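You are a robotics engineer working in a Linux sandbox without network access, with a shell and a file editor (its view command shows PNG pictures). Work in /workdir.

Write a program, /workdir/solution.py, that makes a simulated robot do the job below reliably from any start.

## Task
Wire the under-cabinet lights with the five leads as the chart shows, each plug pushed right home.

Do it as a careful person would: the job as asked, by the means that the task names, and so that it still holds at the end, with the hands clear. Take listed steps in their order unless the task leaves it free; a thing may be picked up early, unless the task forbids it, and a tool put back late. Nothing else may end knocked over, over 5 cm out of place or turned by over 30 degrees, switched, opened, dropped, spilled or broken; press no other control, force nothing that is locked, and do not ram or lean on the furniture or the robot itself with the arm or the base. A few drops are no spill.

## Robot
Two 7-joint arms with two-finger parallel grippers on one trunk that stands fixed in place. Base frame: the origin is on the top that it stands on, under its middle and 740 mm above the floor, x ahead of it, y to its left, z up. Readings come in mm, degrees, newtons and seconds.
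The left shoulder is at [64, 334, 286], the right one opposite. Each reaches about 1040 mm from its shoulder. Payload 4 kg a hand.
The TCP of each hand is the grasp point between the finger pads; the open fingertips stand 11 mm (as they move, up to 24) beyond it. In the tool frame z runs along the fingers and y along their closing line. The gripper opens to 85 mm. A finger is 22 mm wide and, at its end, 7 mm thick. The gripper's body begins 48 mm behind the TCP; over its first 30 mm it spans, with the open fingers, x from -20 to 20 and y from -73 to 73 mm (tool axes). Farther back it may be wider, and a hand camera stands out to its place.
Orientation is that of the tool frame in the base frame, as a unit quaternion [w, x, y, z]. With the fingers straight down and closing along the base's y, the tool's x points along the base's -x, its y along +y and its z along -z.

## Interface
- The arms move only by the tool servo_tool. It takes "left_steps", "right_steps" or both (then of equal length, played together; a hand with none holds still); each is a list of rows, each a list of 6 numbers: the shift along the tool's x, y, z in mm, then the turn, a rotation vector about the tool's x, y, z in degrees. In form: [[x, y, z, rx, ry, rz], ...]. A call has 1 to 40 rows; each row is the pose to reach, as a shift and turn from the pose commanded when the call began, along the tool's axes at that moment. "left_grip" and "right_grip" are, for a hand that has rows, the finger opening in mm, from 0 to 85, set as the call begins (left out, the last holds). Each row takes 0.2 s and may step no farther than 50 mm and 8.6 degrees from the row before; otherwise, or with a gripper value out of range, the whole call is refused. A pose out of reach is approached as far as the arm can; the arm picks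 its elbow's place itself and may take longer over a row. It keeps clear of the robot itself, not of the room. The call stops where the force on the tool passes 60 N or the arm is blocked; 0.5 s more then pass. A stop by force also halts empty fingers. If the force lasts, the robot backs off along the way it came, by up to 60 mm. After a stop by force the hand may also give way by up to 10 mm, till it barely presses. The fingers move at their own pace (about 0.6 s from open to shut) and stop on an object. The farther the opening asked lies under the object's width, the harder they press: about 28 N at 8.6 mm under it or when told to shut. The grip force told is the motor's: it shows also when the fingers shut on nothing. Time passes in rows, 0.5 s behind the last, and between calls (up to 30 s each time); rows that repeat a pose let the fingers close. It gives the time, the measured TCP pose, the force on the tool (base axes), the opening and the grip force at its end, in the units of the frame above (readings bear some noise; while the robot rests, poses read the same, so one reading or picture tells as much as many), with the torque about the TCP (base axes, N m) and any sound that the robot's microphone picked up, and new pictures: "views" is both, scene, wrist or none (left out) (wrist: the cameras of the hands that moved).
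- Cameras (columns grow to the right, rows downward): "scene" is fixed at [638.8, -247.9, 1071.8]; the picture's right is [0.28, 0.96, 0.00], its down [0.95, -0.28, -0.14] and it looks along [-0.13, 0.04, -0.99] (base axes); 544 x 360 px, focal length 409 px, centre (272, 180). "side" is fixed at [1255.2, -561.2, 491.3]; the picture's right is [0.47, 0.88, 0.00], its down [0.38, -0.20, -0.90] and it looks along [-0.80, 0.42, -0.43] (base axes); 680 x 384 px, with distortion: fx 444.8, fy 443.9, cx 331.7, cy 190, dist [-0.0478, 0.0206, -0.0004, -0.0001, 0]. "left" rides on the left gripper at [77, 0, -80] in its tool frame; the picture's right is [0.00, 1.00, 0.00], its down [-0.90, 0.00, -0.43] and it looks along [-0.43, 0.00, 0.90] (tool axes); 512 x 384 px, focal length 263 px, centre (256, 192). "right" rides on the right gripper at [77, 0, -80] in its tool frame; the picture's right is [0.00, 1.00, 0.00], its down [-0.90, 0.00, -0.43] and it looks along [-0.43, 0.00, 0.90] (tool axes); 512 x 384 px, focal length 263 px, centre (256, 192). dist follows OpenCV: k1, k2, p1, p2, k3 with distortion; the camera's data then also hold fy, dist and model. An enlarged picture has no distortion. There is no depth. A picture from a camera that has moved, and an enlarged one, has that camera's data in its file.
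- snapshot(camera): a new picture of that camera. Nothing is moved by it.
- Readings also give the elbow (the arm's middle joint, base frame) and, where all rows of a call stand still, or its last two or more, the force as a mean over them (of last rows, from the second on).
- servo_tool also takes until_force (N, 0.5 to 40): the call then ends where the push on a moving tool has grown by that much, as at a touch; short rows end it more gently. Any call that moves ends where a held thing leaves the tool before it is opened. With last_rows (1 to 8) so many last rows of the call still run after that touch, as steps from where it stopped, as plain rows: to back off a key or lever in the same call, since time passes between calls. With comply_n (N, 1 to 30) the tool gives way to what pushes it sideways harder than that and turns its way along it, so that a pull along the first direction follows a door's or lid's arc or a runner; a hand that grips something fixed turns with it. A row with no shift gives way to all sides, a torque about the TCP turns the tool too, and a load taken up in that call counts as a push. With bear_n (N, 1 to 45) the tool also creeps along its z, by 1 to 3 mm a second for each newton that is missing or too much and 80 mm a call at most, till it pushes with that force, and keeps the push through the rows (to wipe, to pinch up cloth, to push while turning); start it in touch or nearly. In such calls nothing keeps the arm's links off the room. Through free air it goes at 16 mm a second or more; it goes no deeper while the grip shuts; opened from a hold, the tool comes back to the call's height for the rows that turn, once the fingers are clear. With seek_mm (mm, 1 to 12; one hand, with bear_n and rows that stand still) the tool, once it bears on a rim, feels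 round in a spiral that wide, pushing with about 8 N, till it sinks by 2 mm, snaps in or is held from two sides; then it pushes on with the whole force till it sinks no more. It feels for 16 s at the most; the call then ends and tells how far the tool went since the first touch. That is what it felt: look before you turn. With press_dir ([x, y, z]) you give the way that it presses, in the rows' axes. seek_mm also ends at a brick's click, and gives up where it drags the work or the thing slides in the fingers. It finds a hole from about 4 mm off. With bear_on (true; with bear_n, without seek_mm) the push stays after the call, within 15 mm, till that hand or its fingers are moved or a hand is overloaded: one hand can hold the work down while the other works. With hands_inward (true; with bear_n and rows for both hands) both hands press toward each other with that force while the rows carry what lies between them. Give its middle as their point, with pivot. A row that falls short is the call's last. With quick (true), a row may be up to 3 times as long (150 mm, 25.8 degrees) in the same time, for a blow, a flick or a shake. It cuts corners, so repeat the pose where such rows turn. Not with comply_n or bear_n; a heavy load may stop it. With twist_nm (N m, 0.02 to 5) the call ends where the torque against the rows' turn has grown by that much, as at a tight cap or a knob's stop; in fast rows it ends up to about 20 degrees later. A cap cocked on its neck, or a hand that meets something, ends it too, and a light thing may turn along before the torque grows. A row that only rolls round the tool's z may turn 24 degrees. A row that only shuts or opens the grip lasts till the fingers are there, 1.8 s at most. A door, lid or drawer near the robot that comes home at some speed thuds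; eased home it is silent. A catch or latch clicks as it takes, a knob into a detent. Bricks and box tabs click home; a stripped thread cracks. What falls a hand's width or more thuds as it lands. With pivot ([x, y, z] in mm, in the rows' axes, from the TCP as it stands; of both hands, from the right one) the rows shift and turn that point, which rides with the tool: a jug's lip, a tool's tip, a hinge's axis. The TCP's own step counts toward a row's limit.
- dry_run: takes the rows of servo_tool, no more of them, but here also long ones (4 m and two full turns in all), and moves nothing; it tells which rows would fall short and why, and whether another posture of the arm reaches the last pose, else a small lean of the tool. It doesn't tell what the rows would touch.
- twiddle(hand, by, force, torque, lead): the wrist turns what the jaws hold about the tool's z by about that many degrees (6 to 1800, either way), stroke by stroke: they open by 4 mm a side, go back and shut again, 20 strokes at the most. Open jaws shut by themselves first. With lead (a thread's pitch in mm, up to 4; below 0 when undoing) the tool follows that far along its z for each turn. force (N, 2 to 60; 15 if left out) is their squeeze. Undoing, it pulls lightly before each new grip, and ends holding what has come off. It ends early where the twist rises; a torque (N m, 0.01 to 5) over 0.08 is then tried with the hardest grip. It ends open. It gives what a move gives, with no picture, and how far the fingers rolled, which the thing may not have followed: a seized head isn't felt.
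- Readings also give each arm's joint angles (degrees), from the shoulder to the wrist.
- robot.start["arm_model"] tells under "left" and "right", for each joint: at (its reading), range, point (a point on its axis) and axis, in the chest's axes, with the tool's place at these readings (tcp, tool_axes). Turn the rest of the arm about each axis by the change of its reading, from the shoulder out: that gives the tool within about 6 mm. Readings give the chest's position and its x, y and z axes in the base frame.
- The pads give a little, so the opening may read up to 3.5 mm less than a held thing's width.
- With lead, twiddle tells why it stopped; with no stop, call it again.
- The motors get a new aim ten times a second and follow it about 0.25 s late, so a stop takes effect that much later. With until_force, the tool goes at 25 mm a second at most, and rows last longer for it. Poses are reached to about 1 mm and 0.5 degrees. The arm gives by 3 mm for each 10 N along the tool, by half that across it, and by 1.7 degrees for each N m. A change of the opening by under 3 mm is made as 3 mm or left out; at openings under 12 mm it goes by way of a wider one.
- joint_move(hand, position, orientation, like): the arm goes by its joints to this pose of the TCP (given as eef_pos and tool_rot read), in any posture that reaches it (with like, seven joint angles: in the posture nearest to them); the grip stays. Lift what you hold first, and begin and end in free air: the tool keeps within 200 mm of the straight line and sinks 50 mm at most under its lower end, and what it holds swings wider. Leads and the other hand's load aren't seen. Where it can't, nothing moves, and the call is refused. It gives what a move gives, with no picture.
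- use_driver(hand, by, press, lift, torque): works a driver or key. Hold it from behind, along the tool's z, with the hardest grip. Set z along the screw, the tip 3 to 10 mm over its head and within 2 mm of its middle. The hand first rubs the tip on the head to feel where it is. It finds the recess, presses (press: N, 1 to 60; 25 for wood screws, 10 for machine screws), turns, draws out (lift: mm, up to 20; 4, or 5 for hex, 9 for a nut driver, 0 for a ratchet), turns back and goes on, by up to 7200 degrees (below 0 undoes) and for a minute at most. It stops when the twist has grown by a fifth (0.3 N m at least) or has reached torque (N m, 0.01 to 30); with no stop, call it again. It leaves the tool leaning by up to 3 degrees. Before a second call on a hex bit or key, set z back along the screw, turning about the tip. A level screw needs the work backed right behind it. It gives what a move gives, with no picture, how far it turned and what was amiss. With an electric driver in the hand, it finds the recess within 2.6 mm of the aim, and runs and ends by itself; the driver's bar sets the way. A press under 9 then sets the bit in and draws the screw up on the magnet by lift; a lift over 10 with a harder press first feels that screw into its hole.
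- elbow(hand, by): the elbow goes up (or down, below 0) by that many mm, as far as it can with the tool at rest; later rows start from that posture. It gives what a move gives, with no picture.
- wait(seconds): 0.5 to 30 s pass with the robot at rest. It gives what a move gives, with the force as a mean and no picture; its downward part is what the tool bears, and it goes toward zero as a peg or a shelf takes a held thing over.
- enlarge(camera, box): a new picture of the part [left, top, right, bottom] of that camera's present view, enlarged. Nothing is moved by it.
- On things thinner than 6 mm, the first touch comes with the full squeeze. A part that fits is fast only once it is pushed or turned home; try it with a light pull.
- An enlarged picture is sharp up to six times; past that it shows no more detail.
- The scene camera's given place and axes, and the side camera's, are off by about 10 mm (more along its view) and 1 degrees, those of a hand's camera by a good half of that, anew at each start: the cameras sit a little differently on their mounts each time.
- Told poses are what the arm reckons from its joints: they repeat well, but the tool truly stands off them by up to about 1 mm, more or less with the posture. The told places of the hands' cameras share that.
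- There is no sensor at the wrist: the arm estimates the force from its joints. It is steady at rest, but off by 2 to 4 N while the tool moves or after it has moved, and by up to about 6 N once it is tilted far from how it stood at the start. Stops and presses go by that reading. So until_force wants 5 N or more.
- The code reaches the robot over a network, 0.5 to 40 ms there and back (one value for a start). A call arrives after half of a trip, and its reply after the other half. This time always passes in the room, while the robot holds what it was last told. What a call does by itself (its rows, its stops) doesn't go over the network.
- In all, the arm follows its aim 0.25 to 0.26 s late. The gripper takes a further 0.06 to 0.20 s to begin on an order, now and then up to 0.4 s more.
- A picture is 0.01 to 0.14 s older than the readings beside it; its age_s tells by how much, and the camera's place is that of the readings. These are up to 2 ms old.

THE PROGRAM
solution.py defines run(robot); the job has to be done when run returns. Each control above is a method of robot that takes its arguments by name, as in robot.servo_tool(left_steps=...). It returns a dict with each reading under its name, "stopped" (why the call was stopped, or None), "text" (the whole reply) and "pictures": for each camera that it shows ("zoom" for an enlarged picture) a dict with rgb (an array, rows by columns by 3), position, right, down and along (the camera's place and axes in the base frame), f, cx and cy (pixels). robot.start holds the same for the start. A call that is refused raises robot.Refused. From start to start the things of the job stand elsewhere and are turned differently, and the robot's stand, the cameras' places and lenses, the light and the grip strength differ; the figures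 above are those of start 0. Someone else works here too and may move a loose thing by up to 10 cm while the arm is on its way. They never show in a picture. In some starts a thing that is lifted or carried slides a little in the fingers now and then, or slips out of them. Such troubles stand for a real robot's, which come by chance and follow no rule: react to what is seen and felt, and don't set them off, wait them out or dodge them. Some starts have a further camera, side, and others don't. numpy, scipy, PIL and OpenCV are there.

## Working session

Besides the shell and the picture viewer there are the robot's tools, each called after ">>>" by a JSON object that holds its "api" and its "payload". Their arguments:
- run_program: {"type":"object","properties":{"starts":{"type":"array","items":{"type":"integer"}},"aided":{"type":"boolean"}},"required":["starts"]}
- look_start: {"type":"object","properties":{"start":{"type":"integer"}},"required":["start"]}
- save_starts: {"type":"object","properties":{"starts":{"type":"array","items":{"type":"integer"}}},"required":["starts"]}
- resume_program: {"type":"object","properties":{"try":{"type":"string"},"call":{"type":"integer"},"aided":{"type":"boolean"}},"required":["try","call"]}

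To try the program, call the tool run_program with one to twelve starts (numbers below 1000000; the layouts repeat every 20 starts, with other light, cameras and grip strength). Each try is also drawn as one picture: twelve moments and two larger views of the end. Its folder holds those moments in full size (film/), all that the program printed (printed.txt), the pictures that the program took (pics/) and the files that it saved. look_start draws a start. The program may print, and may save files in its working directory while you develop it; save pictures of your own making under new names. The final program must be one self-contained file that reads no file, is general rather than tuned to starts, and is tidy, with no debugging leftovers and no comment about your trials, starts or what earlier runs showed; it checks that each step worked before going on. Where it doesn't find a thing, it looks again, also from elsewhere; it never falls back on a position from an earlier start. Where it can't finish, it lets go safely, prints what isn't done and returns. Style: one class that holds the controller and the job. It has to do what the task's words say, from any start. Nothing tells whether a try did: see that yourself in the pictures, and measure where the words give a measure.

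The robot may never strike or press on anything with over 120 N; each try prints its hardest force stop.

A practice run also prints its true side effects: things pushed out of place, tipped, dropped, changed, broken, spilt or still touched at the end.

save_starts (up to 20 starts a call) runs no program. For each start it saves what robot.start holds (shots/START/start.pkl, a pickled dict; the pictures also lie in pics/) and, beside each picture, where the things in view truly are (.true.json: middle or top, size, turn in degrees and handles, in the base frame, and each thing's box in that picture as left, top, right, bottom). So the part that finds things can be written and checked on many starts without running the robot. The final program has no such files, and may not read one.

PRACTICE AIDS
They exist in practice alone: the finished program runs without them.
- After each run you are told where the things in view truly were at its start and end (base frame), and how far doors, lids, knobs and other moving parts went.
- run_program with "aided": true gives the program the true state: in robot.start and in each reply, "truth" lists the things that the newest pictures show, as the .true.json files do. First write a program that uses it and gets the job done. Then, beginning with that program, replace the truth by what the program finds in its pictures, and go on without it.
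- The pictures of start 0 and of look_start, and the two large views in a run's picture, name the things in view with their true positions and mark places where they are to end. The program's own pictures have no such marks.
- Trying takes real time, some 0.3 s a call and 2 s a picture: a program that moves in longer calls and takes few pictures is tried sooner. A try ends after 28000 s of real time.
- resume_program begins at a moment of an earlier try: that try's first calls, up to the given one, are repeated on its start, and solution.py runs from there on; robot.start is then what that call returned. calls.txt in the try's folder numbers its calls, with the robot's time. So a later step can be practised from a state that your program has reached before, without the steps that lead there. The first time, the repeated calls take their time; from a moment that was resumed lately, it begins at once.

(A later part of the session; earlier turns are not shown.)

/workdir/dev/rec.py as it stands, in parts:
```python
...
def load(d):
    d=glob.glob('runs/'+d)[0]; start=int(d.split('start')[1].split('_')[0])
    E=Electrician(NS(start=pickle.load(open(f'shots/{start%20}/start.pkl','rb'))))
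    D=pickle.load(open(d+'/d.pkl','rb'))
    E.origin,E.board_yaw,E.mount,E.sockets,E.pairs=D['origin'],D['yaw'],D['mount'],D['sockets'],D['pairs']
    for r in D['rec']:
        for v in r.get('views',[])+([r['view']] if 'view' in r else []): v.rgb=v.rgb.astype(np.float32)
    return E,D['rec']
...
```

>>> {"api": "run_program", "payload": {"starts": [5000,5001,5002,5003,5004,5005,5006,5007,5008,5009,5010,5011]}}

```text
start 5000: the program ran to its end; ended at 588 s after 408 calls; force stops 0; side effects: none; picture: runs/027_start5000/film.png
truly, at the start (base frame, mm): red lead middle [216.0, -248.0, 3.0]; red plug middle [199.0, -158.0, 7.0], turned -6.0 degrees; red plug middle [251.0, -163.0, 7.0], turned -6.0 degrees; black lead middle [395.0, -314.0, 3.0]; black plug middle [412.0, -224.0, 7.0], turned -27.0 degrees; black plug middle [458.0, -248.0, 7.0], turned -27.0 degrees; white lead middle [538.0, -254.0, 3.0]; white plug middle [562.0, -152.0, 7.0], turned -28.0 degrees; white plug middle [608.0, -177.0, 7.0], turned -28.0 degrees; white lead middle [627.0, -351.0, 3.0]; white plug middle [595.0, -252.0, 7.0], turned 3.0 degrees; white plug middle [647.0, -249.0, 7.0], turned 3.0 degrees; white lead middle [726.0, -380.0, 2.0]; white plug middle [760.0, -281.0, 7.0], turned -34.0 degrees; white plug middle [803.0, -310.0, 7.0], turned -34.0 degrees; wiring chart middle [555.0, 297.0, 133.0], turned -3.0 degrees
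truly, at the end (base frame, mm): red lead middle [333.0, -208.0, 18.0]; red plug middle [300.0, -122.0, 33.0], turned 0.0 degrees; red plug middle [365.0, -122.0, 33.0], turned 0.0 degrees; black lead middle [438.0, -208.0, 18.0]; black plug middle [409.0, -122.0, 33.0], turned 0.0 degrees; black plug middle [466.0, -122.0, 33.0], turned 0.0 degrees; white lead middle [634.0, -221.0, 17.0]; white plug middle [596.0, -122.0, 33.0], turned 0.0 degrees; white plug middle [665.0, -122.0, 33.0], turned 0.0 degrees; white lead middle [615.0, -206.0, 22.0]; white plug middle [506.0, -122.0, 33.0], turned 1.0 degrees; white plug middle [725.0, -122.0, 33.0], turned 0.0 degrees; white lead middle [667.0, -202.0, 24.0]; white plug middle [551.0, -122.0, 33.0], turned 0.0 degrees; white plug middle [785.0, -122.0, 33.0], turned 0.0 degrees; wiring chart middle [555.0, 297.0, 133.0], turned -3.0 degrees
All five leads are in, and each plug is home.

start 5001: the program ran to its end; ended at 575 s after 407 calls; force stops 0; side effects: none; picture: runs/027_start5001/film.png
truly, at the start (base frame, mm): red lead middle [290.0, -267.0, 3.0]; red plug middle [237.0, -193.0, 7.0], turned 19.0 degrees; red plug middle [287.0, -176.0, 7.0], turned 19.0 degrees; black lead middle [366.0, -289.0, 3.0]; black plug middle [377.0, -198.0, 7.0], turned -23.0 degrees; black plug middle [425.0, -219.0, 7.0], turned -23.0 degrees; white lead middle [634.0, -259.0, 3.0]; white plug middle [566.0, -180.0, 7.0], turned 25.0 degrees; white plug middle [613.0, -157.0, 7.0], turned 25.0 degrees; white lead middle [666.0, -288.0, 4.0]; white plug middle [663.0, -182.0, 7.0], turned -12.0 degrees; white plug middle [714.0, -197.0, 7.0], turned -14.0 degrees; white lead middle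 [899.0, -340.0, 3.0]; white plug middle [833.0, -259.0, 7.0], turned 24.0 degrees; white plug middle [881.0, -237.0, 7.0], turned 24.0 degrees; wiring chart middle [488.0, 330.0, 133.0], turned -1.0 degrees
truly, at the end (base frame, mm): red lead middle [333.0, -208.0, 17.0]; red plug middle [300.0, -122.0, 33.0], turned 0.0 degrees; red plug middle [365.0, -122.0, 33.0], turned 0.0 degrees; black lead middle [438.0, -208.0, 18.0]; black plug middle [409.0, -122.0, 33.0], turned 0.0 degrees; black plug middle [466.0, -122.0, 33.0], turned 0.0 degrees; white lead middle [632.0, -221.0, 16.0]; white plug middle [596.0, -122.0, 33.0], turned 0.0 degrees; white plug middle [665.0, -122.0, 33.0], turned 0.0 degrees; white lead middle [615.0, -206.0, 21.0]; white plug middle [506.0, -122.0, 33.0], turned 0.0 degrees; white plug middle [725.0, -122.0, 33.0], turned -1.0 degrees; white lead middle [667.0, -202.0, 23.0]; white plug middle [551.0, -122.0, 33.0], turned 0.0 degrees; white plug middle [785.0, -122.0, 33.0], turned 0.0 degrees; wiring chart middle [488.0, 330.0, 133.0], turned -1.0 degrees
All five leads are in, and each plug is home.

start 5002: the program ran to its end; ended at 581 s after 404 calls; force stops 0; side effects: none; picture: runs/027_start5002/film.png
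truly, at the start (base frame, mm): red lead middle [331.0, -333.0, 3.0]; red plug middle [272.0, -263.0, 7.0], turned 23.0 degrees; red plug middle [320.0, -242.0, 7.0], turned 23.0 degrees; black lead middle [367.0, -251.0, 3.0]; black plug middle [316.0, -175.0, 7.0], turned 17.0 degrees; black plug middle [366.0, -160.0, 7.0], turned 17.0 degrees; white lead middle [502.0, -292.0, 3.0]; white plug middle [456.0, -199.0, 7.0], turned 12.0 degrees; white plug middle [507.0, -189.0, 7.0], turned 12.0 degrees; white lead middle [628.0, -262.0, 3.0]; white plug middle [642.0, -159.0, 7.0], turned -23.0 degrees; white plug middle [690.0, -179.0, 7.0], turned -23.0 degrees; white lead middle [812.0, -341.0, 3.0]; white plug middle [794.0, -239.0, 7.0], turned -5.0 degrees; white plug middle [846.0, -243.0, 7.0], turned -5.0 degrees; wiring chart middle [563.0, 298.0, 133.0], turned -4.0 degrees
truly, at the end (base frame, mm): red lead middle [333.0, -208.0, 17.0]; red plug middle [300.0, -123.0, 32.0], turned 0.0 degrees; red plug middle [365.0, -122.0, 33.0], turned 0.0 degrees; black lead middle [438.0, -208.0, 18.0]; black plug middle [409.0, -122.0, 33.0], turned 0.0 degrees; black plug middle [466.0, -122.0, 33.0], turned 0.0 degrees; white lead middle [615.0, -206.0, 21.0]; white plug middle [506.0, -122.0, 33.0], turned 0.0 degrees; white plug middle [725.0, -122.0, 33.0], turned 0.0 degrees; white lead middle [631.0, -221.0, 16.0]; white plug middle [596.0, -122.0, 33.0], turned 0.0 degrees; white plug middle [665.0, -122.0, 33.0], turned 0.0 degrees; white lead middle [667.0, -202.0, 23.0]; white plug middle [551.0, -122.0, 33.0], turned 0.0 degrees; white plug middle [785.0, -122.0, 33.0], turned 0.0 degrees; wiring chart middle [563.0, 298.0, 133.0], turned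 -4.0 degrees
All five leads are in, and each plug is home.

start 5003: the program ran to its end; ended at 615 s after 430 calls; force stops 0; side effects: none; picture: runs/027_start5003/film.png
truly, at the start (base frame, mm): red lead middle [753.0, 323.0, 3.0]; red plug middle [745.0, 232.0, 7.0], turned 158.0 degrees; red plug middle [697.0, 252.0, 7.0], turned 158.0 degrees; black lead middle [532.0, 314.0, 3.0]; black plug middle [569.0, 230.0, 7.0], turned -173.0 degrees; black plug middle [518.0, 223.0, 7.0], turned -172.0 degrees; white lead middle [508.0, 254.0, 4.0]; white plug middle [523.0, 150.0, 7.0], turned 173.0 degrees; white plug middle [471.0, 157.0, 7.0], turned 173.0 degrees; white lead middle [274.0, 263.0, 3.0]; white plug middle [327.0, 177.0, 7.0], turned -157.0 degrees; white plug middle [279.0, 157.0, 7.0], turned -157.0 degrees; white lead middle [214.0, 357.0, 3.0]; white plug middle [232.0, 254.0, 7.0], turned 175.0 degrees; white plug middle [180.0, 259.0, 7.0], turned 175.0 degrees
truly, at the end (base frame, mm): red lead middle [668.0, 208.0, 18.0]; red plug middle [700.0, 122.0, 33.0], turned 180.0 degrees; red plug middle [635.0, 122.0, 33.0], turned 180.0 degrees; black lead middle [562.0, 208.0, 18.0]; black plug middle [591.0, 122.0, 33.0], turned 180.0 degrees; black plug middle [534.0, 122.0, 33.0], turned 180.0 degrees; white lead middle [384.0, 206.0, 21.0]; white plug middle [494.0, 122.0, 33.0], turned -179.0 degrees; white plug middle [275.0, 122.0, 33.0], turned 180.0 degrees; white lead middle [381.0, 220.0, 16.0]; white plug middle [404.0, 122.0, 33.0], turned 180.0 degrees; white plug middle [335.0, 122.0, 33.0], turned 180.0 degrees; white lead middle [333.0, 202.0, 22.0]; white plug middle [449.0, 123.0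, 32.0], turned -179.0 degrees; white plug middle [215.0, 122.0, 33.0], turned 180.0 degrees; wiring chart middle [602.0, -296.0, 133.0], turned -178.0 degrees
Setback: something lies too close to the black plug.
All five leads are in, and each plug is home.

start 5004: the program ran to its end; ended at 566 s after 405 calls; force stops 0; side effects: none; picture: runs/027_start5004/film.png
truly, at the start (base frame, mm): red lead middle [252.0, -264.0, 3.0]; red plug middle [237.0, -174.0, 7.0], turned -8.0 degrees; red plug middle [289.0, -180.0, 7.0], turned -8.0 degrees; black lead middle [363.0, -243.0, 3.0]; black plug middle [366.0, -151.0, 7.0], turned -19.0 degrees; black plug middle [416.0, -168.0, 7.0], turned -19.0 degrees; white lead middle [540.0, -277.0, 4.0]; white plug middle [452.0, -227.0, 7.0], turned 37.0 degrees; white plug middle [512.0, -166.0, 7.0], turned 23.0 degrees; white lead middle [564.0, -250.0, 3.0]; white plug middle [598.0, -152.0, 7.0], turned -35.0 degrees; white plug middle [642.0, -181.0, 7.0], turned -31.0 degrees; white lead middle [810.0, -259.0, 3.0]; white plug middle [793.0, -157.0, 7.0], turned -6.0 degrees; white plug middle [845.0, -162.0, 7.0], turned -6.0 degrees; wiring chart middle [426.0, 310.0, 133.0], turned 6.0 degrees
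truly, at the end (base frame, mm): red lead middle [333.0, -208.0, 17.0]; red plug middle [300.0, -122.0, 33.0], turned 0.0 degrees; red plug middle [365.0, -122.0, 33.0], turned 0.0 degrees; black lead middle [438.0, -208.0, 18.0]; black plug middle [409.0, -122.0, 33.0], turned 0.0 degrees; black plug middle [466.0, -122.0, 33.0], turned 0.0 degrees; white lead middle [612.0, -206.0, 39.0]; white plug middle [506.0, -122.0, 33.0], turned 0.0 degrees; white plug middle [725.0, -122.0, 33.0], turned -1.0 degrees; white lead middle [613.0, -209.0, 25.0]; white plug middle [596.0, -122.0, 33.0], turned 0.0 degrees; white plug middle [665.0, -122.0, 33.0], turned 0.0 degrees; white lead middle [667.0, -202.0, 37.0]; white plug middle [551.0, -122.0, 33.0], turned 0.0 degrees; white plug middle [785.0, -122.0, 33.0], turned 0.0 degrees; wiring chart middle [426.0, 310.0, 133.0], turned 6.0 degrees
All five leads are in, and each plug is home.

start 5005: the program ran to its end; ended at 615 s after 414 calls; force stops 0; side effects: none; picture: runs/027_start5005/film.png
truly, at the start (base frame, mm): red lead middle [210.0, -336.0, 3.0]; red plug middle [231.0, -247.0, 7.0], turned -30.0 degrees; red plug middle [276.0, -273.0, 7.0], turned -30.0 degrees; black lead middle [353.0, -283.0, 3.0]; black plug middle [343.0, -192.0, 7.0], turned -11.0 degrees; black plug middle [394.0, -202.0, 7.0], turned -11.0 degrees; white lead middle [628.0, -279.0, 3.0]; white plug middle [571.0, -192.0, 7.0], turned 19.0 degrees; white plug middle [620.0, -175.0, 7.0], turned 19.0 degrees; white lead middle [700.0, -278.0, 3.0]; white plug middle [682.0, -176.0, 7.0], turned -5.0 degrees; white plug middle [734.0, -180.0, 7.0], turned -5.0 degrees; white lead middle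 [778.0, -258.0, 3.0]; white plug middle [803.0, -157.0, 7.0], turned -28.0 degrees; white plug middle [848.0, -181.0, 7.0], turned -28.0 degrees; wiring chart middle [528.0, 296.0, 133.0], turned 0.0 degrees
truly, at the end (base frame, mm): red lead middle [332.0, -208.0, 18.0]; red plug middle [300.0, -122.0, 33.0], turned 0.0 degrees; red plug middle [365.0, -122.0, 33.0], turned 0.0 degrees; black lead middle [438.0, -208.0, 18.0]; black plug middle [409.0, -122.0, 33.0], turned 0.0 degrees; black plug middle [466.0, -122.0, 33.0], turned 0.0 degrees; white lead middle [634.0, -221.0, 16.0]; white plug middle [596.0, -122.0, 33.0], turned 0.0 degrees; white plug middle [665.0, -122.0, 33.0], turned 0.0 degrees; white lead middle [615.0, -206.0, 21.0]; white plug middle [506.0, -122.0, 33.0], turned 0.0 degrees; white plug middle [725.0, -122.0, 33.0], turned -1.0 degrees; white lead middle [667.0, -202.0, 23.0]; white plug middle [551.0, -122.0, 33.0], turned 0.0 degrees; white plug middle [785.0, -122.0, 33.0], turned 0.0 degrees; wiring chart middle [528.0, 296.0, 133.0], turned 0.0 degrees
All five leads are in, and each plug is home.

start 5006: the program ran to its end; ended at 666 s after 439 calls; force stops 0; side effects: none; picture: runs/027_start5006/film.png
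truly, at the start (base frame, mm): red lead middle [745.0, -302.0, 3.0]; red plug middle [680.0, -366.0, 7.0], turned 118.0 degrees; red plug middle [656.0, -320.0, 7.0], turned 118.0 degrees; black lead middle [655.0, -184.0, 3.0]; black plug middle [598.0, -256.0, 7.0], turned 125.0 degrees; black plug middle [568.0, -213.0, 7.0], turned 125.0 degrees; white lead middle [524.0, -38.0, 3.0]; white plug middle [472.0, -129.0, 7.0], turned 136.0 degrees; white plug middle [435.0, -92.0, 7.0], turned 136.0 degrees; white lead middle [427.0, 63.0, 3.0]; white plug middle [361.0, -17.0, 7.0], turned 125.0 degrees; white plug middle [331.0, 26.0, 7.0], turned 125.0 degrees; white lead middle [269.0, 179.0, 3.0]; white plug middle [245.0, 78.0, 7.0], turned 152.0 degrees; white plug middle [199.0, 102.0, 7.0], turned 152.0 degrees; wiring chart middle [233.0, -572.0, 133.0], turned 140.0 degrees
truly, at the end (base frame, mm): red lead middle [619.0, -254.0, 18.0]; red plug middle [581.0, -338.0, 33.0], turned 135.0 degrees; red plug middle [535.0, -292.0, 33.0], turned 135.0 degrees; black lead middle [545.0, -179.0, 18.0]; black plug middle [504.0, -261.0, 33.0], turned 135.0 degrees; black plug middle [464.0, -220.0, 33.0], turned 135.0 degrees; white lead middle [418.0, -56.0, 20.0]; white plug middle [436.0, -192.0, 33.0], turned 135.0 degrees; white plug middle [281.0, -37.0, 33.0], turned 135.0 degrees; white lead middle [418.0, -36.0, 14.0]; white plug middle [372.0, -128.0, 33.0], turned 135.0 degrees; white plug middle [323.0, -80.0, 33.0], turned 135.0 degrees; white lead middle [378.0, -22.0, 22.0]; white plug middle [404.0, -160.0, 33.0], turned 135.0 degrees; white plug middle [238.0, 5.0, 33.0], turned 135.0 degrees; wiring chart middle [233.0, -572.0, 133.0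], turned 140.0 degrees
All five leads are in, and each plug is home.

start 5007: the program ran to its end; ended at 588 s after 405 calls; force stops 0; side effects: none; picture: runs/027_start5007/film.png
truly, at the start (base frame, mm): red lead middle [662.0, 348.0, 3.0]; red plug middle [718.0, 277.0, 7.0], turned -158.0 degrees; red plug middle [670.0, 257.0, 7.0], turned -158.0 degrees; black lead middle [514.0, 266.0, 3.0]; black plug middle [578.0, 200.0, 7.0], turned -153.0 degrees; black plug middle [531.0, 176.0, 7.0], turned -153.0 degrees; white lead middle [374.0, 260.0, 3.0]; white plug middle [449.0, 189.0, 7.0], turned -148.0 degrees; white plug middle [405.0, 161.0, 7.0], turned -148.0 degrees; white lead middle [250.0, 299.0, 5.0]; white plug middle [305.0, 209.0, 7.0], turned -161.0 degrees; white plug middle [262.0, 199.0, 7.0], turned -158.0 degrees; white lead middle [227.0, 294.0, 4.0]; white plug middle [198.0, 194.0, 7.0], turned 148.0 degrees; white plug middle [153.0, 222.0, 7.0], turned 152.0 degrees; wiring chart middle [598.0, -283.0, 133.0], turned 179.0 degrees
truly, at the end (base frame, mm): red lead middle [668.0, 208.0, 18.0]; red plug middle [700.0, 122.0, 33.0], turned 180.0 degrees; red plug middle [635.0, 122.0, 33.0], turned 180.0 degrees; black lead middle [562.0, 208.0, 18.0]; black plug middle [591.0, 122.0, 33.0], turned 180.0 degrees; black plug middle [534.0, 122.0, 33.0], turned 180.0 degrees; white lead middle [369.0, 220.0, 15.0]; white plug middle [404.0, 122.0, 33.0], turned 180.0 degrees; white plug middle [335.0, 122.0, 33.0], turned 180.0 degrees; white lead middle [389.0, 184.0, 25.0]; white plug middle [494.0, 122.0, 33.0], turned -180.0 degrees; white plug middle [275.0, 122.0, 33.0], turned 179.0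 degrees; white lead middle [336.0, 191.0, 27.0]; white plug middle [449.0, 122.0, 33.0], turned -180.0 degrees; white plug middle [215.0, 122.0, 33.0], turned 180.0 degrees; wiring chart middle [598.0, -283.0, 133.0], turned 179.0 degrees
All five leads are in, and each plug is home.

start 5008: the program ran to its end; ended at 668 s after 464 calls; force stops 0; side effects: none; picture: runs/027_start5008/film.png
truly, at the start (base frame, mm): red lead middle [280.0, -357.0, 3.0]; red plug middle [249.0, -271.0, 7.0], turned 3.0 degrees; red plug middle [301.0, -268.0, 7.0], turned 3.0 degrees; black lead middle [431.0, -287.0, 3.0]; black plug middle [378.0, -212.0, 7.0], turned 19.0 degrees; black plug middle [427.0, -196.0, 7.0], turned 19.0 degrees; white lead middle [579.0, -267.0, 3.0]; white plug middle [579.0, -163.0, 7.0], turned -14.0 degrees; white plug middle [629.0, -176.0, 7.0], turned -14.0 degrees; white lead middle [715.0, -274.0, 3.0]; white plug middle [719.0, -170.0, 7.0], turned -17.0 degrees; white plug middle [769.0, -186.0, 7.0], turned -17.0 degrees; white lead middle [903.0, -241.0, 3.0]; white plug middle [861.0, -146.0, 7.0], turned 10.0 degrees; white plug middle [912.0, -138.0, 7.0], turned 10.0 degrees; wiring chart middle [511.0, 313.0, 133.0], turned 4.0 degrees
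truly, at the end (base frame, mm): red lead middle [332.0, -208.0, 18.0]; red plug middle [300.0, -122.0, 33.0], turned 0.0 degrees; red plug middle [365.0, -122.0, 33.0], turned 0.0 degrees; black lead middle [438.0, -208.0, 18.0]; black plug middle [409.0, -122.0, 33.0], turned 0.0 degrees; black plug middle [466.0, -122.0, 33.0], turned 0.0 degrees; white lead middle [630.0, -219.0, 14.0]; white plug middle [596.0, -122.0, 33.0], turned 0.0 degrees; white plug middle [665.0, -122.0, 33.0], turned 0.0 degrees; white lead middle [615.0, -205.0, 18.0]; white plug middle [506.0, -122.0, 33.0], turned 1.0 degrees; white plug middle [725.0, -122.0, 33.0], turned 0.0 degrees; white lead middle [668.0, -170.0, 33.0]; white plug middle [785.0, -122.0, 33.0], turned 0.0 degrees; white plug middle [551.0, -122.0, 33.0], turned 0.0 degrees; wiring chart middle [511.0, 313.0, 133.0], turned 4.0 degrees
All five leads are in, and each plug is home.

start 5009: the program ran to its end; ended at 596 s after 406 calls; force stops 0; side effects: none; picture: runs/027_start5009/film.png
truly, at the start (base frame, mm): red lead middle [197.0, -273.0, 3.0]; red plug middle [199.0, -181.0, 7.0], turned -18.0 degrees; red plug middle [249.0, -197.0, 7.0], turned -18.0 degrees; black lead middle [374.0, -288.0, 3.0]; black plug middle [323.0, -212.0, 7.0], turned 17.0 degrees; black plug middle [372.0, -196.0, 7.0], turned 17.0 degrees; white lead middle [521.0, -299.0, 3.0]; white plug middle [495.0, -198.0, 7.0], turned 0.0 degrees; white plug middle [547.0, -199.0, 7.0], turned 0.0 degrees; white lead middle [695.0, -260.0, 3.0]; white plug middle [663.0, -161.0, 7.0], turned 3.0 degrees; white plug middle [715.0, -158.0, 7.0], turned 3.0 degrees; white lead middle [794.0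, -285.0, 3.0]; white plug middle [759.0, -186.0, 7.0], turned 5.0 degrees; white plug middle [811.0, -182.0, 7.0], turned 5.0 degrees; wiring chart middle [525.0, 311.0, 133.0], turned -3.0 degrees
truly, at the end (base frame, mm): red lead middle [283.0, -208.0, 18.0]; red plug middle [250.0, -122.0, 33.0], turned 0.0 degrees; red plug middle [315.0, -122.0, 33.0], turned 0.0 degrees; black lead middle [388.0, -209.0, 17.0]; black plug middle [359.0, -122.0, 33.0], turned 0.0 degrees; black plug middle [416.0, -122.0, 33.0], turned 0.0 degrees; white lead middle [579.0, -221.0, 16.0]; white plug middle [546.0, -122.0, 33.0], turned 0.0 degrees; white plug middle [615.0, -122.0, 33.0], turned 0.0 degrees; white lead middle [565.0, -206.0, 21.0]; white plug middle [456.0, -122.0, 33.0], turned 0.0 degrees; white plug middle [675.0, -122.0, 33.0], turned 0.0 degrees; white lead middle [617.0, -202.0, 23.0]; white plug middle [501.0, -122.0, 33.0], turned 0.0 degrees; white plug middle [735.0, -122.0, 33.0], turned 0.0 degrees; wiring chart middle [525.0, 311.0, 133.0], turned -3.0 degrees
All five leads are in, and each plug is home.

start 5010: the program ran to its end; ended at 624 s after 447 calls; force stops 0; side effects: none; picture: runs/027_start5010/film.png
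truly, at the start (base frame, mm): red lead middle [234.0, -302.0, 3.0]; red plug middle [237.0, -211.0, 7.0], turned -19.0 degrees; red plug middle [287.0, -227.0, 7.0], turned -19.0 degrees; black lead middle [436.0, -245.0, 3.0]; black plug middle [429.0, -153.0, 7.0], turned -12.0 degrees; black plug middle [480.0, -164.0, 7.0], turned -12.0 degrees; white lead middle [536.0, -279.0, 3.0]; white plug middle [561.0, -179.0, 7.0], turned -29.0 degrees; white plug middle [607.0, -204.0, 7.0], turned -29.0 degrees; white lead middle [636.0, -343.0, 3.0]; white plug middle [661.0, -242.0, 7.0], turned -28.0 degrees; white plug middle [707.0, -266.0, 7.0], turned -28.0 degrees; white lead middle [794.0, -379.0, 2.0]; white plug middle [769.0, -278.0, 7.0], turned 0.0 degrees; white plug middle [821.0, -279.0, 7.0], turned 0.0 degrees; wiring chart middle [420.0, 283.0, 133.0], turned 0.0 degrees
truly, at the end (base frame, mm): red lead middle [332.0, -208.0, 18.0]; red plug middle [300.0, -122.0, 33.0], turned 0.0 degrees; red plug middle [365.0, -122.0, 33.0], turned 0.0 degrees; black lead middle [438.0, -208.0, 18.0]; black plug middle [409.0, -122.0, 33.0], turned 0.0 degrees; black plug middle [466.0, -122.0, 33.0], turned 0.0 degrees; white lead middle [665.0, -201.0, 18.0]; white plug middle [551.0, -122.0, 33.0], turned 1.0 degrees; white plug middle [785.0, -122.0, 33.0], turned 0.0 degrees; white lead middle [619.0, -205.0, 17.0]; white plug middle [506.0, -122.0, 33.0], turned 0.0 degrees; white plug middle [725.0, -122.0, 33.0], turned 0.0 degrees; white lead middle [633.0, -221.0, 17.0]; white plug middle [596.0, -122.0, 33.0], turned 0.0 degrees; white plug middle [665.0, -122.0, 33.0], turned 0.0 degrees; wiring chart middle [420.0, 283.0, 133.0], turned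 0.0 degrees
Setback: something lies too close to the white plug.
Setback: something lies too close to the white plug.
All five leads are in, and each plug is home.

start 5011: the program ran to its end; ended at 591 s after 415 calls; force stops 0; side effects: none; picture: runs/027_start5011/film.png
truly, at the start (base frame, mm): red lead middle [399.0, -335.0, 4.0]; red plug middle [337.0, -268.0, 7.0], turned 27.0 degrees; red plug middle [383.0, -245.0, 7.0], turned 27.0 degrees; black lead middle [431.0, -355.0, 3.0]; black plug middle [443.0, -264.0, 7.0], turned -23.0 degrees; black plug middle [491.0, -286.0, 7.0], turned -24.0 degrees; white lead middle [499.0, -246.0, 3.0]; white plug middle [434.0, -160.0, 7.0], turned -2.0 degrees; white plug middle [486.0, -162.0, 7.0], turned -2.0 degrees; white lead middle [740.0, -307.0, 3.0]; white plug middle [673.0, -228.0, 7.0], turned 26.0 degrees; white plug middle [720.0, -205.0, 7.0], turned 26.0 degrees; white lead middle [787.0, -376.0, 3.0]; white plug middle [782.0, -272.0, 7.0], turned -12.0 degrees; white plug middle [833.0, -283.0, 7.0], turned -12.0 degrees; wiring chart middle [465.0, 306.0, 133.0], turned 0.0 degrees
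truly, at the end (base frame, mm): red lead middle [351.0, -205.0, 21.0]; red plug middle [300.0, -122.0, 33.0], turned 0.0 degrees; red plug middle [365.0, -122.0, 33.0], turned 0.0 degrees; black lead middle [426.0, -207.0, 18.0]; black plug middle [409.0, -122.0, 33.0], turned 0.0 degrees; black plug middle [466.0, -122.0, 33.0], turned 0.0 degrees; white lead middle [623.0, -202.0, 21.0]; white plug middle [506.0, -122.0, 33.0], turned 0.0 degrees; white plug middle [725.0, -122.0, 33.0], turned 0.0 degrees; white lead middle [632.0, -221.0, 16.0]; white plug middle [596.0, -122.0, 33.0], turned 0.0 degrees; white plug middle [665.0, -122.0, 33.0], turned 0.0 degrees; white lead middle [667.0, -202.0, 23.0]; white plug middle [551.0, -122.0, 33.0], turned 0.0 degrees; white plug middle [785.0, -122.0, 33.0], turned 0.0 degrees; wiring chart middle [465.0, 306.0, 133.0], turned 0.0 degrees
All five leads are in, and each plug is home.
```

```bash
cd /workdir && ls runs/027_start5002 runs/027_start5002/pics | head -30; head -5 runs/027_start5002/calls.txt | cut -c1-300; grep -c . runs/027_start5002/calls.txt; grep -i -E "snap|pop|click" runs/027_start5002/calls.txt | grep -v snapshot | head -20 | cut -c1-200; echo; grep -h "heard" runs/02[1-6]*/log.txt | grep -o "heard: [^']*" | sort | uniq -c; python3 - <<'E'
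import pickle
d=pickle.load(open('runs/026_start101/d.pkl','rb'))
print([r['truth'] for r in d['rec'] if r['kind']=='seat'][:2])
E
```

```text
runs/027_start5002:
calls.txt
film
film.png
pics
printed.txt
solution.py

runs/027_start5002/pics:
000_left.json
000_left.png
000_right.json
000_right.png
000_scene.json
000_scene.png
000_side.json
000_side.png
004_right.json
004_right.png
006_right.json
006_right.png
008_right.json
008_right.png
011_right.json
011_right.png
013_right.json
013_right.png
016_right.json
016_right.png
020_left.json
1 3.9 s servo_tool
2 8.1 s servo_tool
3 8.1 s snapshot
4 10.8 s servo_tool
5 10.8 s snapshot
404

    194 heard: snap
[{'name': 'black plug', 'centre': [466.0, -122.0, 33.0], 'size': [13.0, 13.0, 44.0], 'yaw': 0.0, 'tilt': 90, 'foot_top_z': [27.0, 40.0]}, {'name': 'black plug', 'centre': [409.0, -122.0, 33.0], 'size': [13.0, 13.0, 44.0], 'yaw': 0.0, 'tilt': 90, 'foot_top_z': [26.0, 40.0]}]
```

```bash
cd /workdir && python3 - <<'E'
import pickle,glob,collections,numpy as np
C=collections.Counter(); odd=[]
for f in sorted(glob.glob('runs/0[12]*/d.pkl')):
    try: d=pickle.load(open(f,'rb'))
    except Exception as e: continue
    if abs((d['yaw']+45)%90-45)>5: continue
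    hist=collections.defaultdict(list)
    for r in d['rec']:
        if r['kind']=='seat' and r['truth']:
            t=r['truth']; c=t['centre']
            C[abs(c[1]),c[2],t['tilt']]+=1
            hist[round(c[0]/10)].append((r['n'],c,t['tilt'],t['yaw'],t['foot_top_z']))
    for k,h in hist.items():
        if any(abs(x[1][1])!=122 or x[1][2]!=33 for x in h): odd.append((f,h))
for k in sorted(C): print(k,C[k])
for o in odd: print(o)
E
```

```text
(122.0, 32.0, 92) 6
(122.0, 32.0, 93) 3
(122.0, 33.0, 89) 7
(122.0, 33.0, 90) 547
(122.0, 33.0, 91) 35
(122.0, 33.0, 92) 9
(122.0, 34.0, 88) 3
(123.0, 32.0, 92) 11
(123.0, 32.0, 93) 11
(123.0, 32.0, 94) 4
(123.0, 33.0, 89) 1
(123.0, 33.0, 90) 38
(123.0, 33.0, 91) 17
(123.0, 33.0, 92) 5
(123.0, 34.0, 88) 4
(124.0, 33.0, 89) 1
(124.0, 33.0, 90) 4
(124.0, 33.0, 91) 3
(124.0, 34.0, 86) 1
(133.0, 7.0, 90) 1
(177.0, 7.0, 90) 1
(184.0, 7.0, 90) 1
('runs/014_start41/d.pkl', [(971, [300.0, -123.0, 32.0], 92, 0.0, [25.0, 40.0])])
('runs/014_start41/d.pkl', [(973, [365.0, -123.0, 33.0], 90, 0.0, [26.0, 40.0])])
('runs/014_start41/d.pkl', [(977, [466.0, -124.0, 33.0], 90, 0.0, [26.0, 40.0])])
('runs/014_start41/d.pkl', [(979, [518.0, -133.0, 7.0], 90, -13.0, [0.0, 13.0])])
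('runs/014_start41/d.pkl', [(983, [665.0, -123.0, 33.0], 90, 0.0, [26.0, 40.0])])
('runs/014_start41/d.pkl', [(985, [724.0, -124.0, 33.0], 89, -3.0, [26.0, 40.0])])
('runs/014_start42/d.pkl', [(598, [506.0, -123.0, 33.0], 91, 1.0, [26.0, 40.0])])
('runs/014_start42/d.pkl', [(600, [551.0, -123.0, 32.0], 92, -179.0, [25.0, 40.0])])
('runs/014_start42/d.pkl', [(602, [596.0, -123.0, 32.0], 92, 1.0, [25.0, 40.0])])
('runs/014_start42/d.pkl', [(604, [665.0, -124.0, 33.0], 91, 0.0, [26.0, 40.0])])
('runs/014_start42/d.pkl', [(608, [785.0, -123.0, 33.0], 90, -180.0, [25.0, 40.0])])
('runs/014_start43/d.pkl', [(352, [591.0, 123.0, 33.0], 90, -180.0, [26.0, 40.0])])
('runs/014_start43/d.pkl', [(354, [534.0, 123.0, 33.0], 90, 180.0, [27.0, 40.0])])
('runs/014_start43/d.pkl', [(356, [494.0, 123.0, 32.0], 92, 180.0, [25.0, 40.0])])
('runs/014_start43/d.pkl', [(358, [449.0, 123.0, 33.0], 90, -180.0, [27.0, 40.0])])
('runs/014_start43/d.pkl', [(364, [275.0, 123.0, 33.0], 90, 180.0, [26.0, 40.0])])
('runs/014_start57/d.pkl', [(467, [300.0, -123.0, 32.0], 93, 0.0, [25.0, 40.0])])
('runs/014_start57/d.pkl', [(469, [365.0, -123.0, 33.0], 90, 0.0, [26.0, 40.0])])
('runs/014_start57/d.pkl', [(479, [596.0, -124.0, 33.0], 90, 0.0, [27.0, 40.0])])
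('runs/014_start59/d.pkl', [(536, [300.0, -123.0, 33.0], 90, 0.0, [26.0, 40.0]), (762, [300.0, -123.0, 33.0], 90, 0.0, [26.0, 40.0]), (916, [300.0, -123.0, 33.0], 90, 0.0, [26.0, 40.0])])
('runs/014_start59/d.pkl', [(542, [466.0, -123.0, 33.0], 90, 0.0, [26.0, 40.0]), (544, [466.0, -123.0, 33.0], 90, 0.0, [26.0, 40.0]), (768, [466.0, -123.0, 33.0], 90, 0.0, [26.0, 40.0]), (770, [466.0, -123.0, 33.0], 90, 0.0, [26.0, 40.0]), (922, [466.0, -123.0, 33.0], 90, 0.0, [26.0, 40.0])])
('runs/014_start59/d.pkl', [(546, [596.0, -122.0, 33.0], 90, 0.0, [26.0, 40.0]), (774, [596.0, -123.0, 33.0], 92, -1.0, [25.0, 40.0]), (928, [596.0, -123.0, 33.0], 91, 0.0, [26.0, 40.0])])
('runs/014_start59/d.pkl', [(548, [666.0, -123.0, 33.0], 92, 2.0, [25.0, 40.0])])
('runs/014_start59/d.pkl', [(550, [725.0, -123.0, 33.0], 91, -1.0, [26.0, 40.0]), (778, [725.0, -123.0, 33.0], 91, -1.0, [26.0, 40.0]), (932, [725.0, -123.0, 33.0], 91, 0.0, [26.0, 40.0])])
('runs/014_start59/d.pkl', [(776, [665.0, -123.0, 33.0], 92, 1.0, [25.0, 40.0]), (930, [665.0, -123.0, 33.0], 91, 1.0, [26.0, 40.0])])
('runs/017_start41/d.pkl', [(448, [409.0, -124.0, 33.0], 90, 0.0, [26.0, 40.0])])
('runs/017_start41/d.pkl', [(452, [506.0, -123.0, 33.0], 91, 1.0, [26.0, 40.0])])
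('runs/017_start41/d.pkl', [(454, [551.0, -123.0, 33.0], 91, 1.0, [26.0, 40.0])])
('runs/017_start41/d.pkl', [(458, [665.0, -124.0, 33.0], 91, 0.0, [26.0, 40.0])])
('runs/017_start41/d.pkl', [(462, [785.0, -122.0, 34.0], 88, 0.0, [26.0, 42.0])])
('runs/017_start42/d.pkl', [(389, [365.0, -123.0, 33.0], 90, 0.0, [26.0, 40.0])])
('runs/017_start42/d.pkl', [(395, [506.0, -123.0, 33.0], 90, 1.0, [26.0, 40.0])])
('runs/017_start42/d.pkl', [(401, [665.0, -123.0, 33.0], 90, 0.0, [26.0, 40.0])])
('runs/017_start45/d.pkl', [(431, [300.0, -123.0, 33.0], 90, 0.0, [27.0, 40.0])])
('runs/017_start45/d.pkl', [(445, [665.0, -123.0, 33.0], 91, 0.0, [26.0, 40.0])])
('runs/017_start45/d.pkl', [(449, [785.0, -123.0, 34.0], 88, 0.0, [26.0, 42.0])])
('runs/017_start48/d.pkl', [(745, [409.0, -123.0, 33.0], 91, 0.0, [26.0, 40.0]), (798, [409.0, -123.0, 33.0], 91, 0.0, [26.0, 40.0])])
('runs/017_start57/d.pkl', [(405, [365.0, -123.0, 33.0], 90, 0.0, [26.0, 40.0])])
('runs/017_start57/d.pkl', [(415, [596.0, -124.0, 33.0], 91, 0.0, [26.0, 40.0])])
('runs/017_start57/d.pkl', [(419, [725.0, -123.0, 33.0], 90, 0.0, [26.0, 40.0])])
('runs/017_start59/d.pkl', [(496, [365.0, -123.0, 33.0], 90, 0.0, [26.0, 40.0])])
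('runs/017_start59/d.pkl', [(498, [409.0, -123.0, 33.0], 90, 0.0, [26.0, 40.0])])
('runs/017_start59/d.pkl', [(506, [596.0, -123.0, 33.0], 91, 0.0, [26.0, 40.0])])
('runs/017_start59/d.pkl', [(512, [785.0, -123.0, 34.0], 88, 0.0, [26.0, 42.0])])
('runs/018_start44/d.pkl', [(366, [506.0, -123.0, 33.0], 90, 1.0, [27.0, 40.0])])
('runs/018_start44/d.pkl', [(374, [724.0, -123.0, 33.0], 90, -2.0, [26.0, 40.0])])
('runs/018_start48/d.pkl', [(361, [365.0, -123.0, 33.0], 90, 0.0, [26.0, 40.0])])
('runs/018_start48/d.pkl', [(367, [506.0, -123.0, 33.0], 90, 2.0, [26.0, 40.0])])
('runs/018_start49/d.pkl', [(359, [250.0, -123.0, 33.0], 91, 0.0, [26.0, 40.0])])
('runs/018_start49/d.pkl', [(361, [315.0, -123.0, 33.0], 91, 0.0, [26.0, 40.0])])
('runs/018_start49/d.pkl', [(367, [456.0, -124.0, 33.0], 90, 1.0, [26.0, 40.0])])
('runs/018_start49/d.pkl', [(369, [501.0, -123.0, 32.0], 92, 1.0, [25.0, 40.0])])
('runs/018_start50/d.pkl', [(403, [300.0, -123.0, 33.0], 90, 0.0, [26.0, 40.0])])
('runs/018_start50/d.pkl', [(411, [507.0, -123.0, 33.0], 91, 3.0, [26.0, 40.0])])
('runs/018_start50/d.pkl', [(419, [724.0, -123.0, 33.0], 90, -3.0, [26.0, 40.0])])
('runs/018_start51/d.pkl', [(365, [409.0, -124.0, 34.0], 86, 0.0, [26.0, 42.0])])
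('runs/018_start51/d.pkl', [(369, [506.0, -123.0, 33.0], 90, 0.0, [26.0, 40.0])])
('runs/018_start51/d.pkl', [(375, [665.0, -123.0, 33.0], 90, 0.0, [26.0, 40.0])])
('runs/018_start51/d.pkl', [(379, [785.0, -123.0, 33.0], 90, 0.0, [26.0, 40.0])])
('runs/019_start51/d.pkl', [(365, [409.0, -122.0, 34.0], 88, 0.0, [26.0, 41.0])])
('runs/019_start51/d.pkl', [(369, [506.0, -123.0, 33.0], 90, 0.0, [26.0, 40.0])])
('runs/019_start51/d.pkl', [(375, [665.0, -123.0, 33.0], 90, 0.0, [26.0, 40.0])])
('runs/019_start51/d.pkl', [(379, [785.0, -123.0, 33.0], 90, 0.0, [26.0, 40.0])])
('runs/020_start53/d.pkl', [(142, [725.0, -122.0, 33.0], 90, 0.0, [27.0, 40.0]), (690, [724.0, -123.0, 33.0], 90, -3.0, [27.0, 40.0])])
('runs/020_start55/d.pkl', [(259, [409.0, -123.0, 32.0], 93, 0.0, [25.0, 40.0]), (415, [409.0, -123.0, 32.0], 93, 0.0, [25.0, 40.0])])
('runs/020_start56/d.pkl', [(291, [506.0, -122.0, 33.0], 90, 0.0, [26.0, 40.0]), (447, [506.0, -123.0, 33.0], 91, 0.0, [26.0, 40.0])])
('runs/020_start56/d.pkl', [(331, [725.0, -122.0, 33.0], 90, 0.0, [27.0, 40.0]), (455, [725.0, -123.0, 33.0], 91, 1.0, [26.0, 40.0]), (475, [725.0, -122.0, 33.0], 91, 0.0, [26.0, 40.0])])
('runs/020_start56/d.pkl', [(423, [505.0, -123.0, 32.0], 93, -2.0, [24.0, 40.0])])
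('runs/020_start58/d.pkl', [(325, [534.0, 122.0, 32.0], 92, 180.0, [25.0, 40.0]), (410, [534.0, 122.0, 32.0], 92, 180.0, [25.0, 40.0])])
('runs/021_start56/d.pkl', [(295, [506.0, -122.0, 33.0], 90, 0.0, [27.0, 40.0]), (428, [506.0, -123.0, 34.0], 88, 0.0, [26.0, 41.0])])
('runs/021_start56/d.pkl', [(336, [725.0, -122.0, 33.0], 90, 0.0, [26.0, 40.0]), (436, [724.0, -123.0, 33.0], 90, -3.0, [26.0, 40.0])])
('runs/022_start200/d.pkl', [(91, [369.0, -177.0, 7.0], 90, -23.0, [0.0, 13.0])])
('runs/022_start200/d.pkl', [(196, [466.0, -123.0, 32.0], 93, 0.0, [24.0, 40.0]), (547, [466.0, -123.0, 32.0], 93, 0.0, [24.0, 40.0])])
('runs/022_start200/d.pkl', [(275, [506.0, -123.0, 32.0], 94, 0.0, [24.0, 40.0]), (549, [506.0, -123.0, 32.0], 92, 1.0, [25.0, 40.0])])
('runs/022_start201/d.pkl', [(64, [466.0, -123.0, 32.0], 93, 0.0, [24.0, 40.0]), (484, [466.0, -123.0, 32.0], 92, 0.0, [25.0, 40.0])])
('runs/022_start201/d.pkl', [(107, [409.0, -123.0, 32.0], 94, 0.0, [24.0, 40.0]), (482, [409.0, -123.0, 32.0], 94, 0.0, [24.0, 40.0])])
('runs/022_start201/d.pkl', [(155, [728.0, -184.0, 7.0], 90, -8.0, [0.0, 13.0])])
('runs/022_start201/d.pkl', [(309, [506.0, -123.0, 32.0], 93, 0.0, [24.0, 40.0]), (486, [506.0, -123.0, 33.0], 92, 1.0, [25.0, 40.0])])
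('runs/022_start201/d.pkl', [(355, [665.0, -123.0, 32.0], 93, 0.0, [24.0, 40.0]), (492, [665.0, -123.0, 32.0], 92, 0.0, [25.0, 40.0])])
('runs/022_start201/d.pkl', [(436, [551.0, -123.0, 34.0], 88, 0.0, [26.0, 41.0]), (488, [551.0, -123.0, 33.0], 89, 1.0, [26.0, 41.0])])
('runs/022_start201/d.pkl', [(496, [785.0, -122.0, 32.0], 92, 0.0, [25.0, 40.0])])
('runs/022_start207/d.pkl', [(298, [335.0, 122.0, 32.0], 93, 180.0, [24.0, 40.0]), (318, [335.0, 122.0, 33.0], 91, 180.0, [26.0, 40.0]), (550, [335.0, 122.0, 33.0], 91, 180.0, [26.0, 40.0])])
('runs/022_start207/d.pkl', [(415, [494.0, 122.0, 32.0], 93, 180.0, [25.0, 40.0]), (544, [494.0, 122.0, 33.0], 92, -179.0, [25.0, 40.0])])
('runs/022_start207/d.pkl', [(496, [449.0, 122.0, 32.0], 92, -180.0, [25.0, 40.0]), (546, [449.0, 122.0, 32.0], 92, -180.0, [25.0, 40.0])])
('runs/022_start212/d.pkl', [(249, [596.0, -123.0, 32.0], 93, 0.0, [24.0, 40.0])])
('runs/022_start212/d.pkl', [(363, [725.0, -123.0, 32.0], 94, 0.0, [24.0, 40.0])])
('runs/024_start212/d.pkl', [(595, [596.0, -123.0, 33.0], 92, 0.0, [25.0, 40.0])])
('runs/024_start212/d.pkl', [(599, [725.0, -123.0, 32.0], 92, -1.0, [25.0, 40.0])])
('runs/025_start212/d.pkl', [(838, [365.0, -123.0, 32.0], 92, 0.0, [25.0, 40.0])])
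('runs/025_start212/d.pkl', [(846, [551.0, -122.0, 34.0], 88, 0.0, [26.0, 41.0])])
('runs/025_start212/d.pkl', [(848, [596.0, -123.0, 32.0], 92, 0.0, [25.0, 40.0])])
('runs/025_start212/d.pkl', [(852, [725.0, -123.0, 32.0], 93, -1.0, [25.0, 40.0])])
('runs/026_start103/d.pkl', [(218, [275.0, 122.0, 32.0], 93, 180.0, [25.0, 40.0]), (461, [275.0, 122.0, 33.0], 92, 179.0, [25.0, 40.0])])
('runs/026_start118/d.pkl', [(141, [635.0, 122.0, 32.0], 92, -180.0, [25.0, 40.0]), (416, [635.0, 122.0, 33.0], 92, -180.0, [25.0, 40.0])])
```

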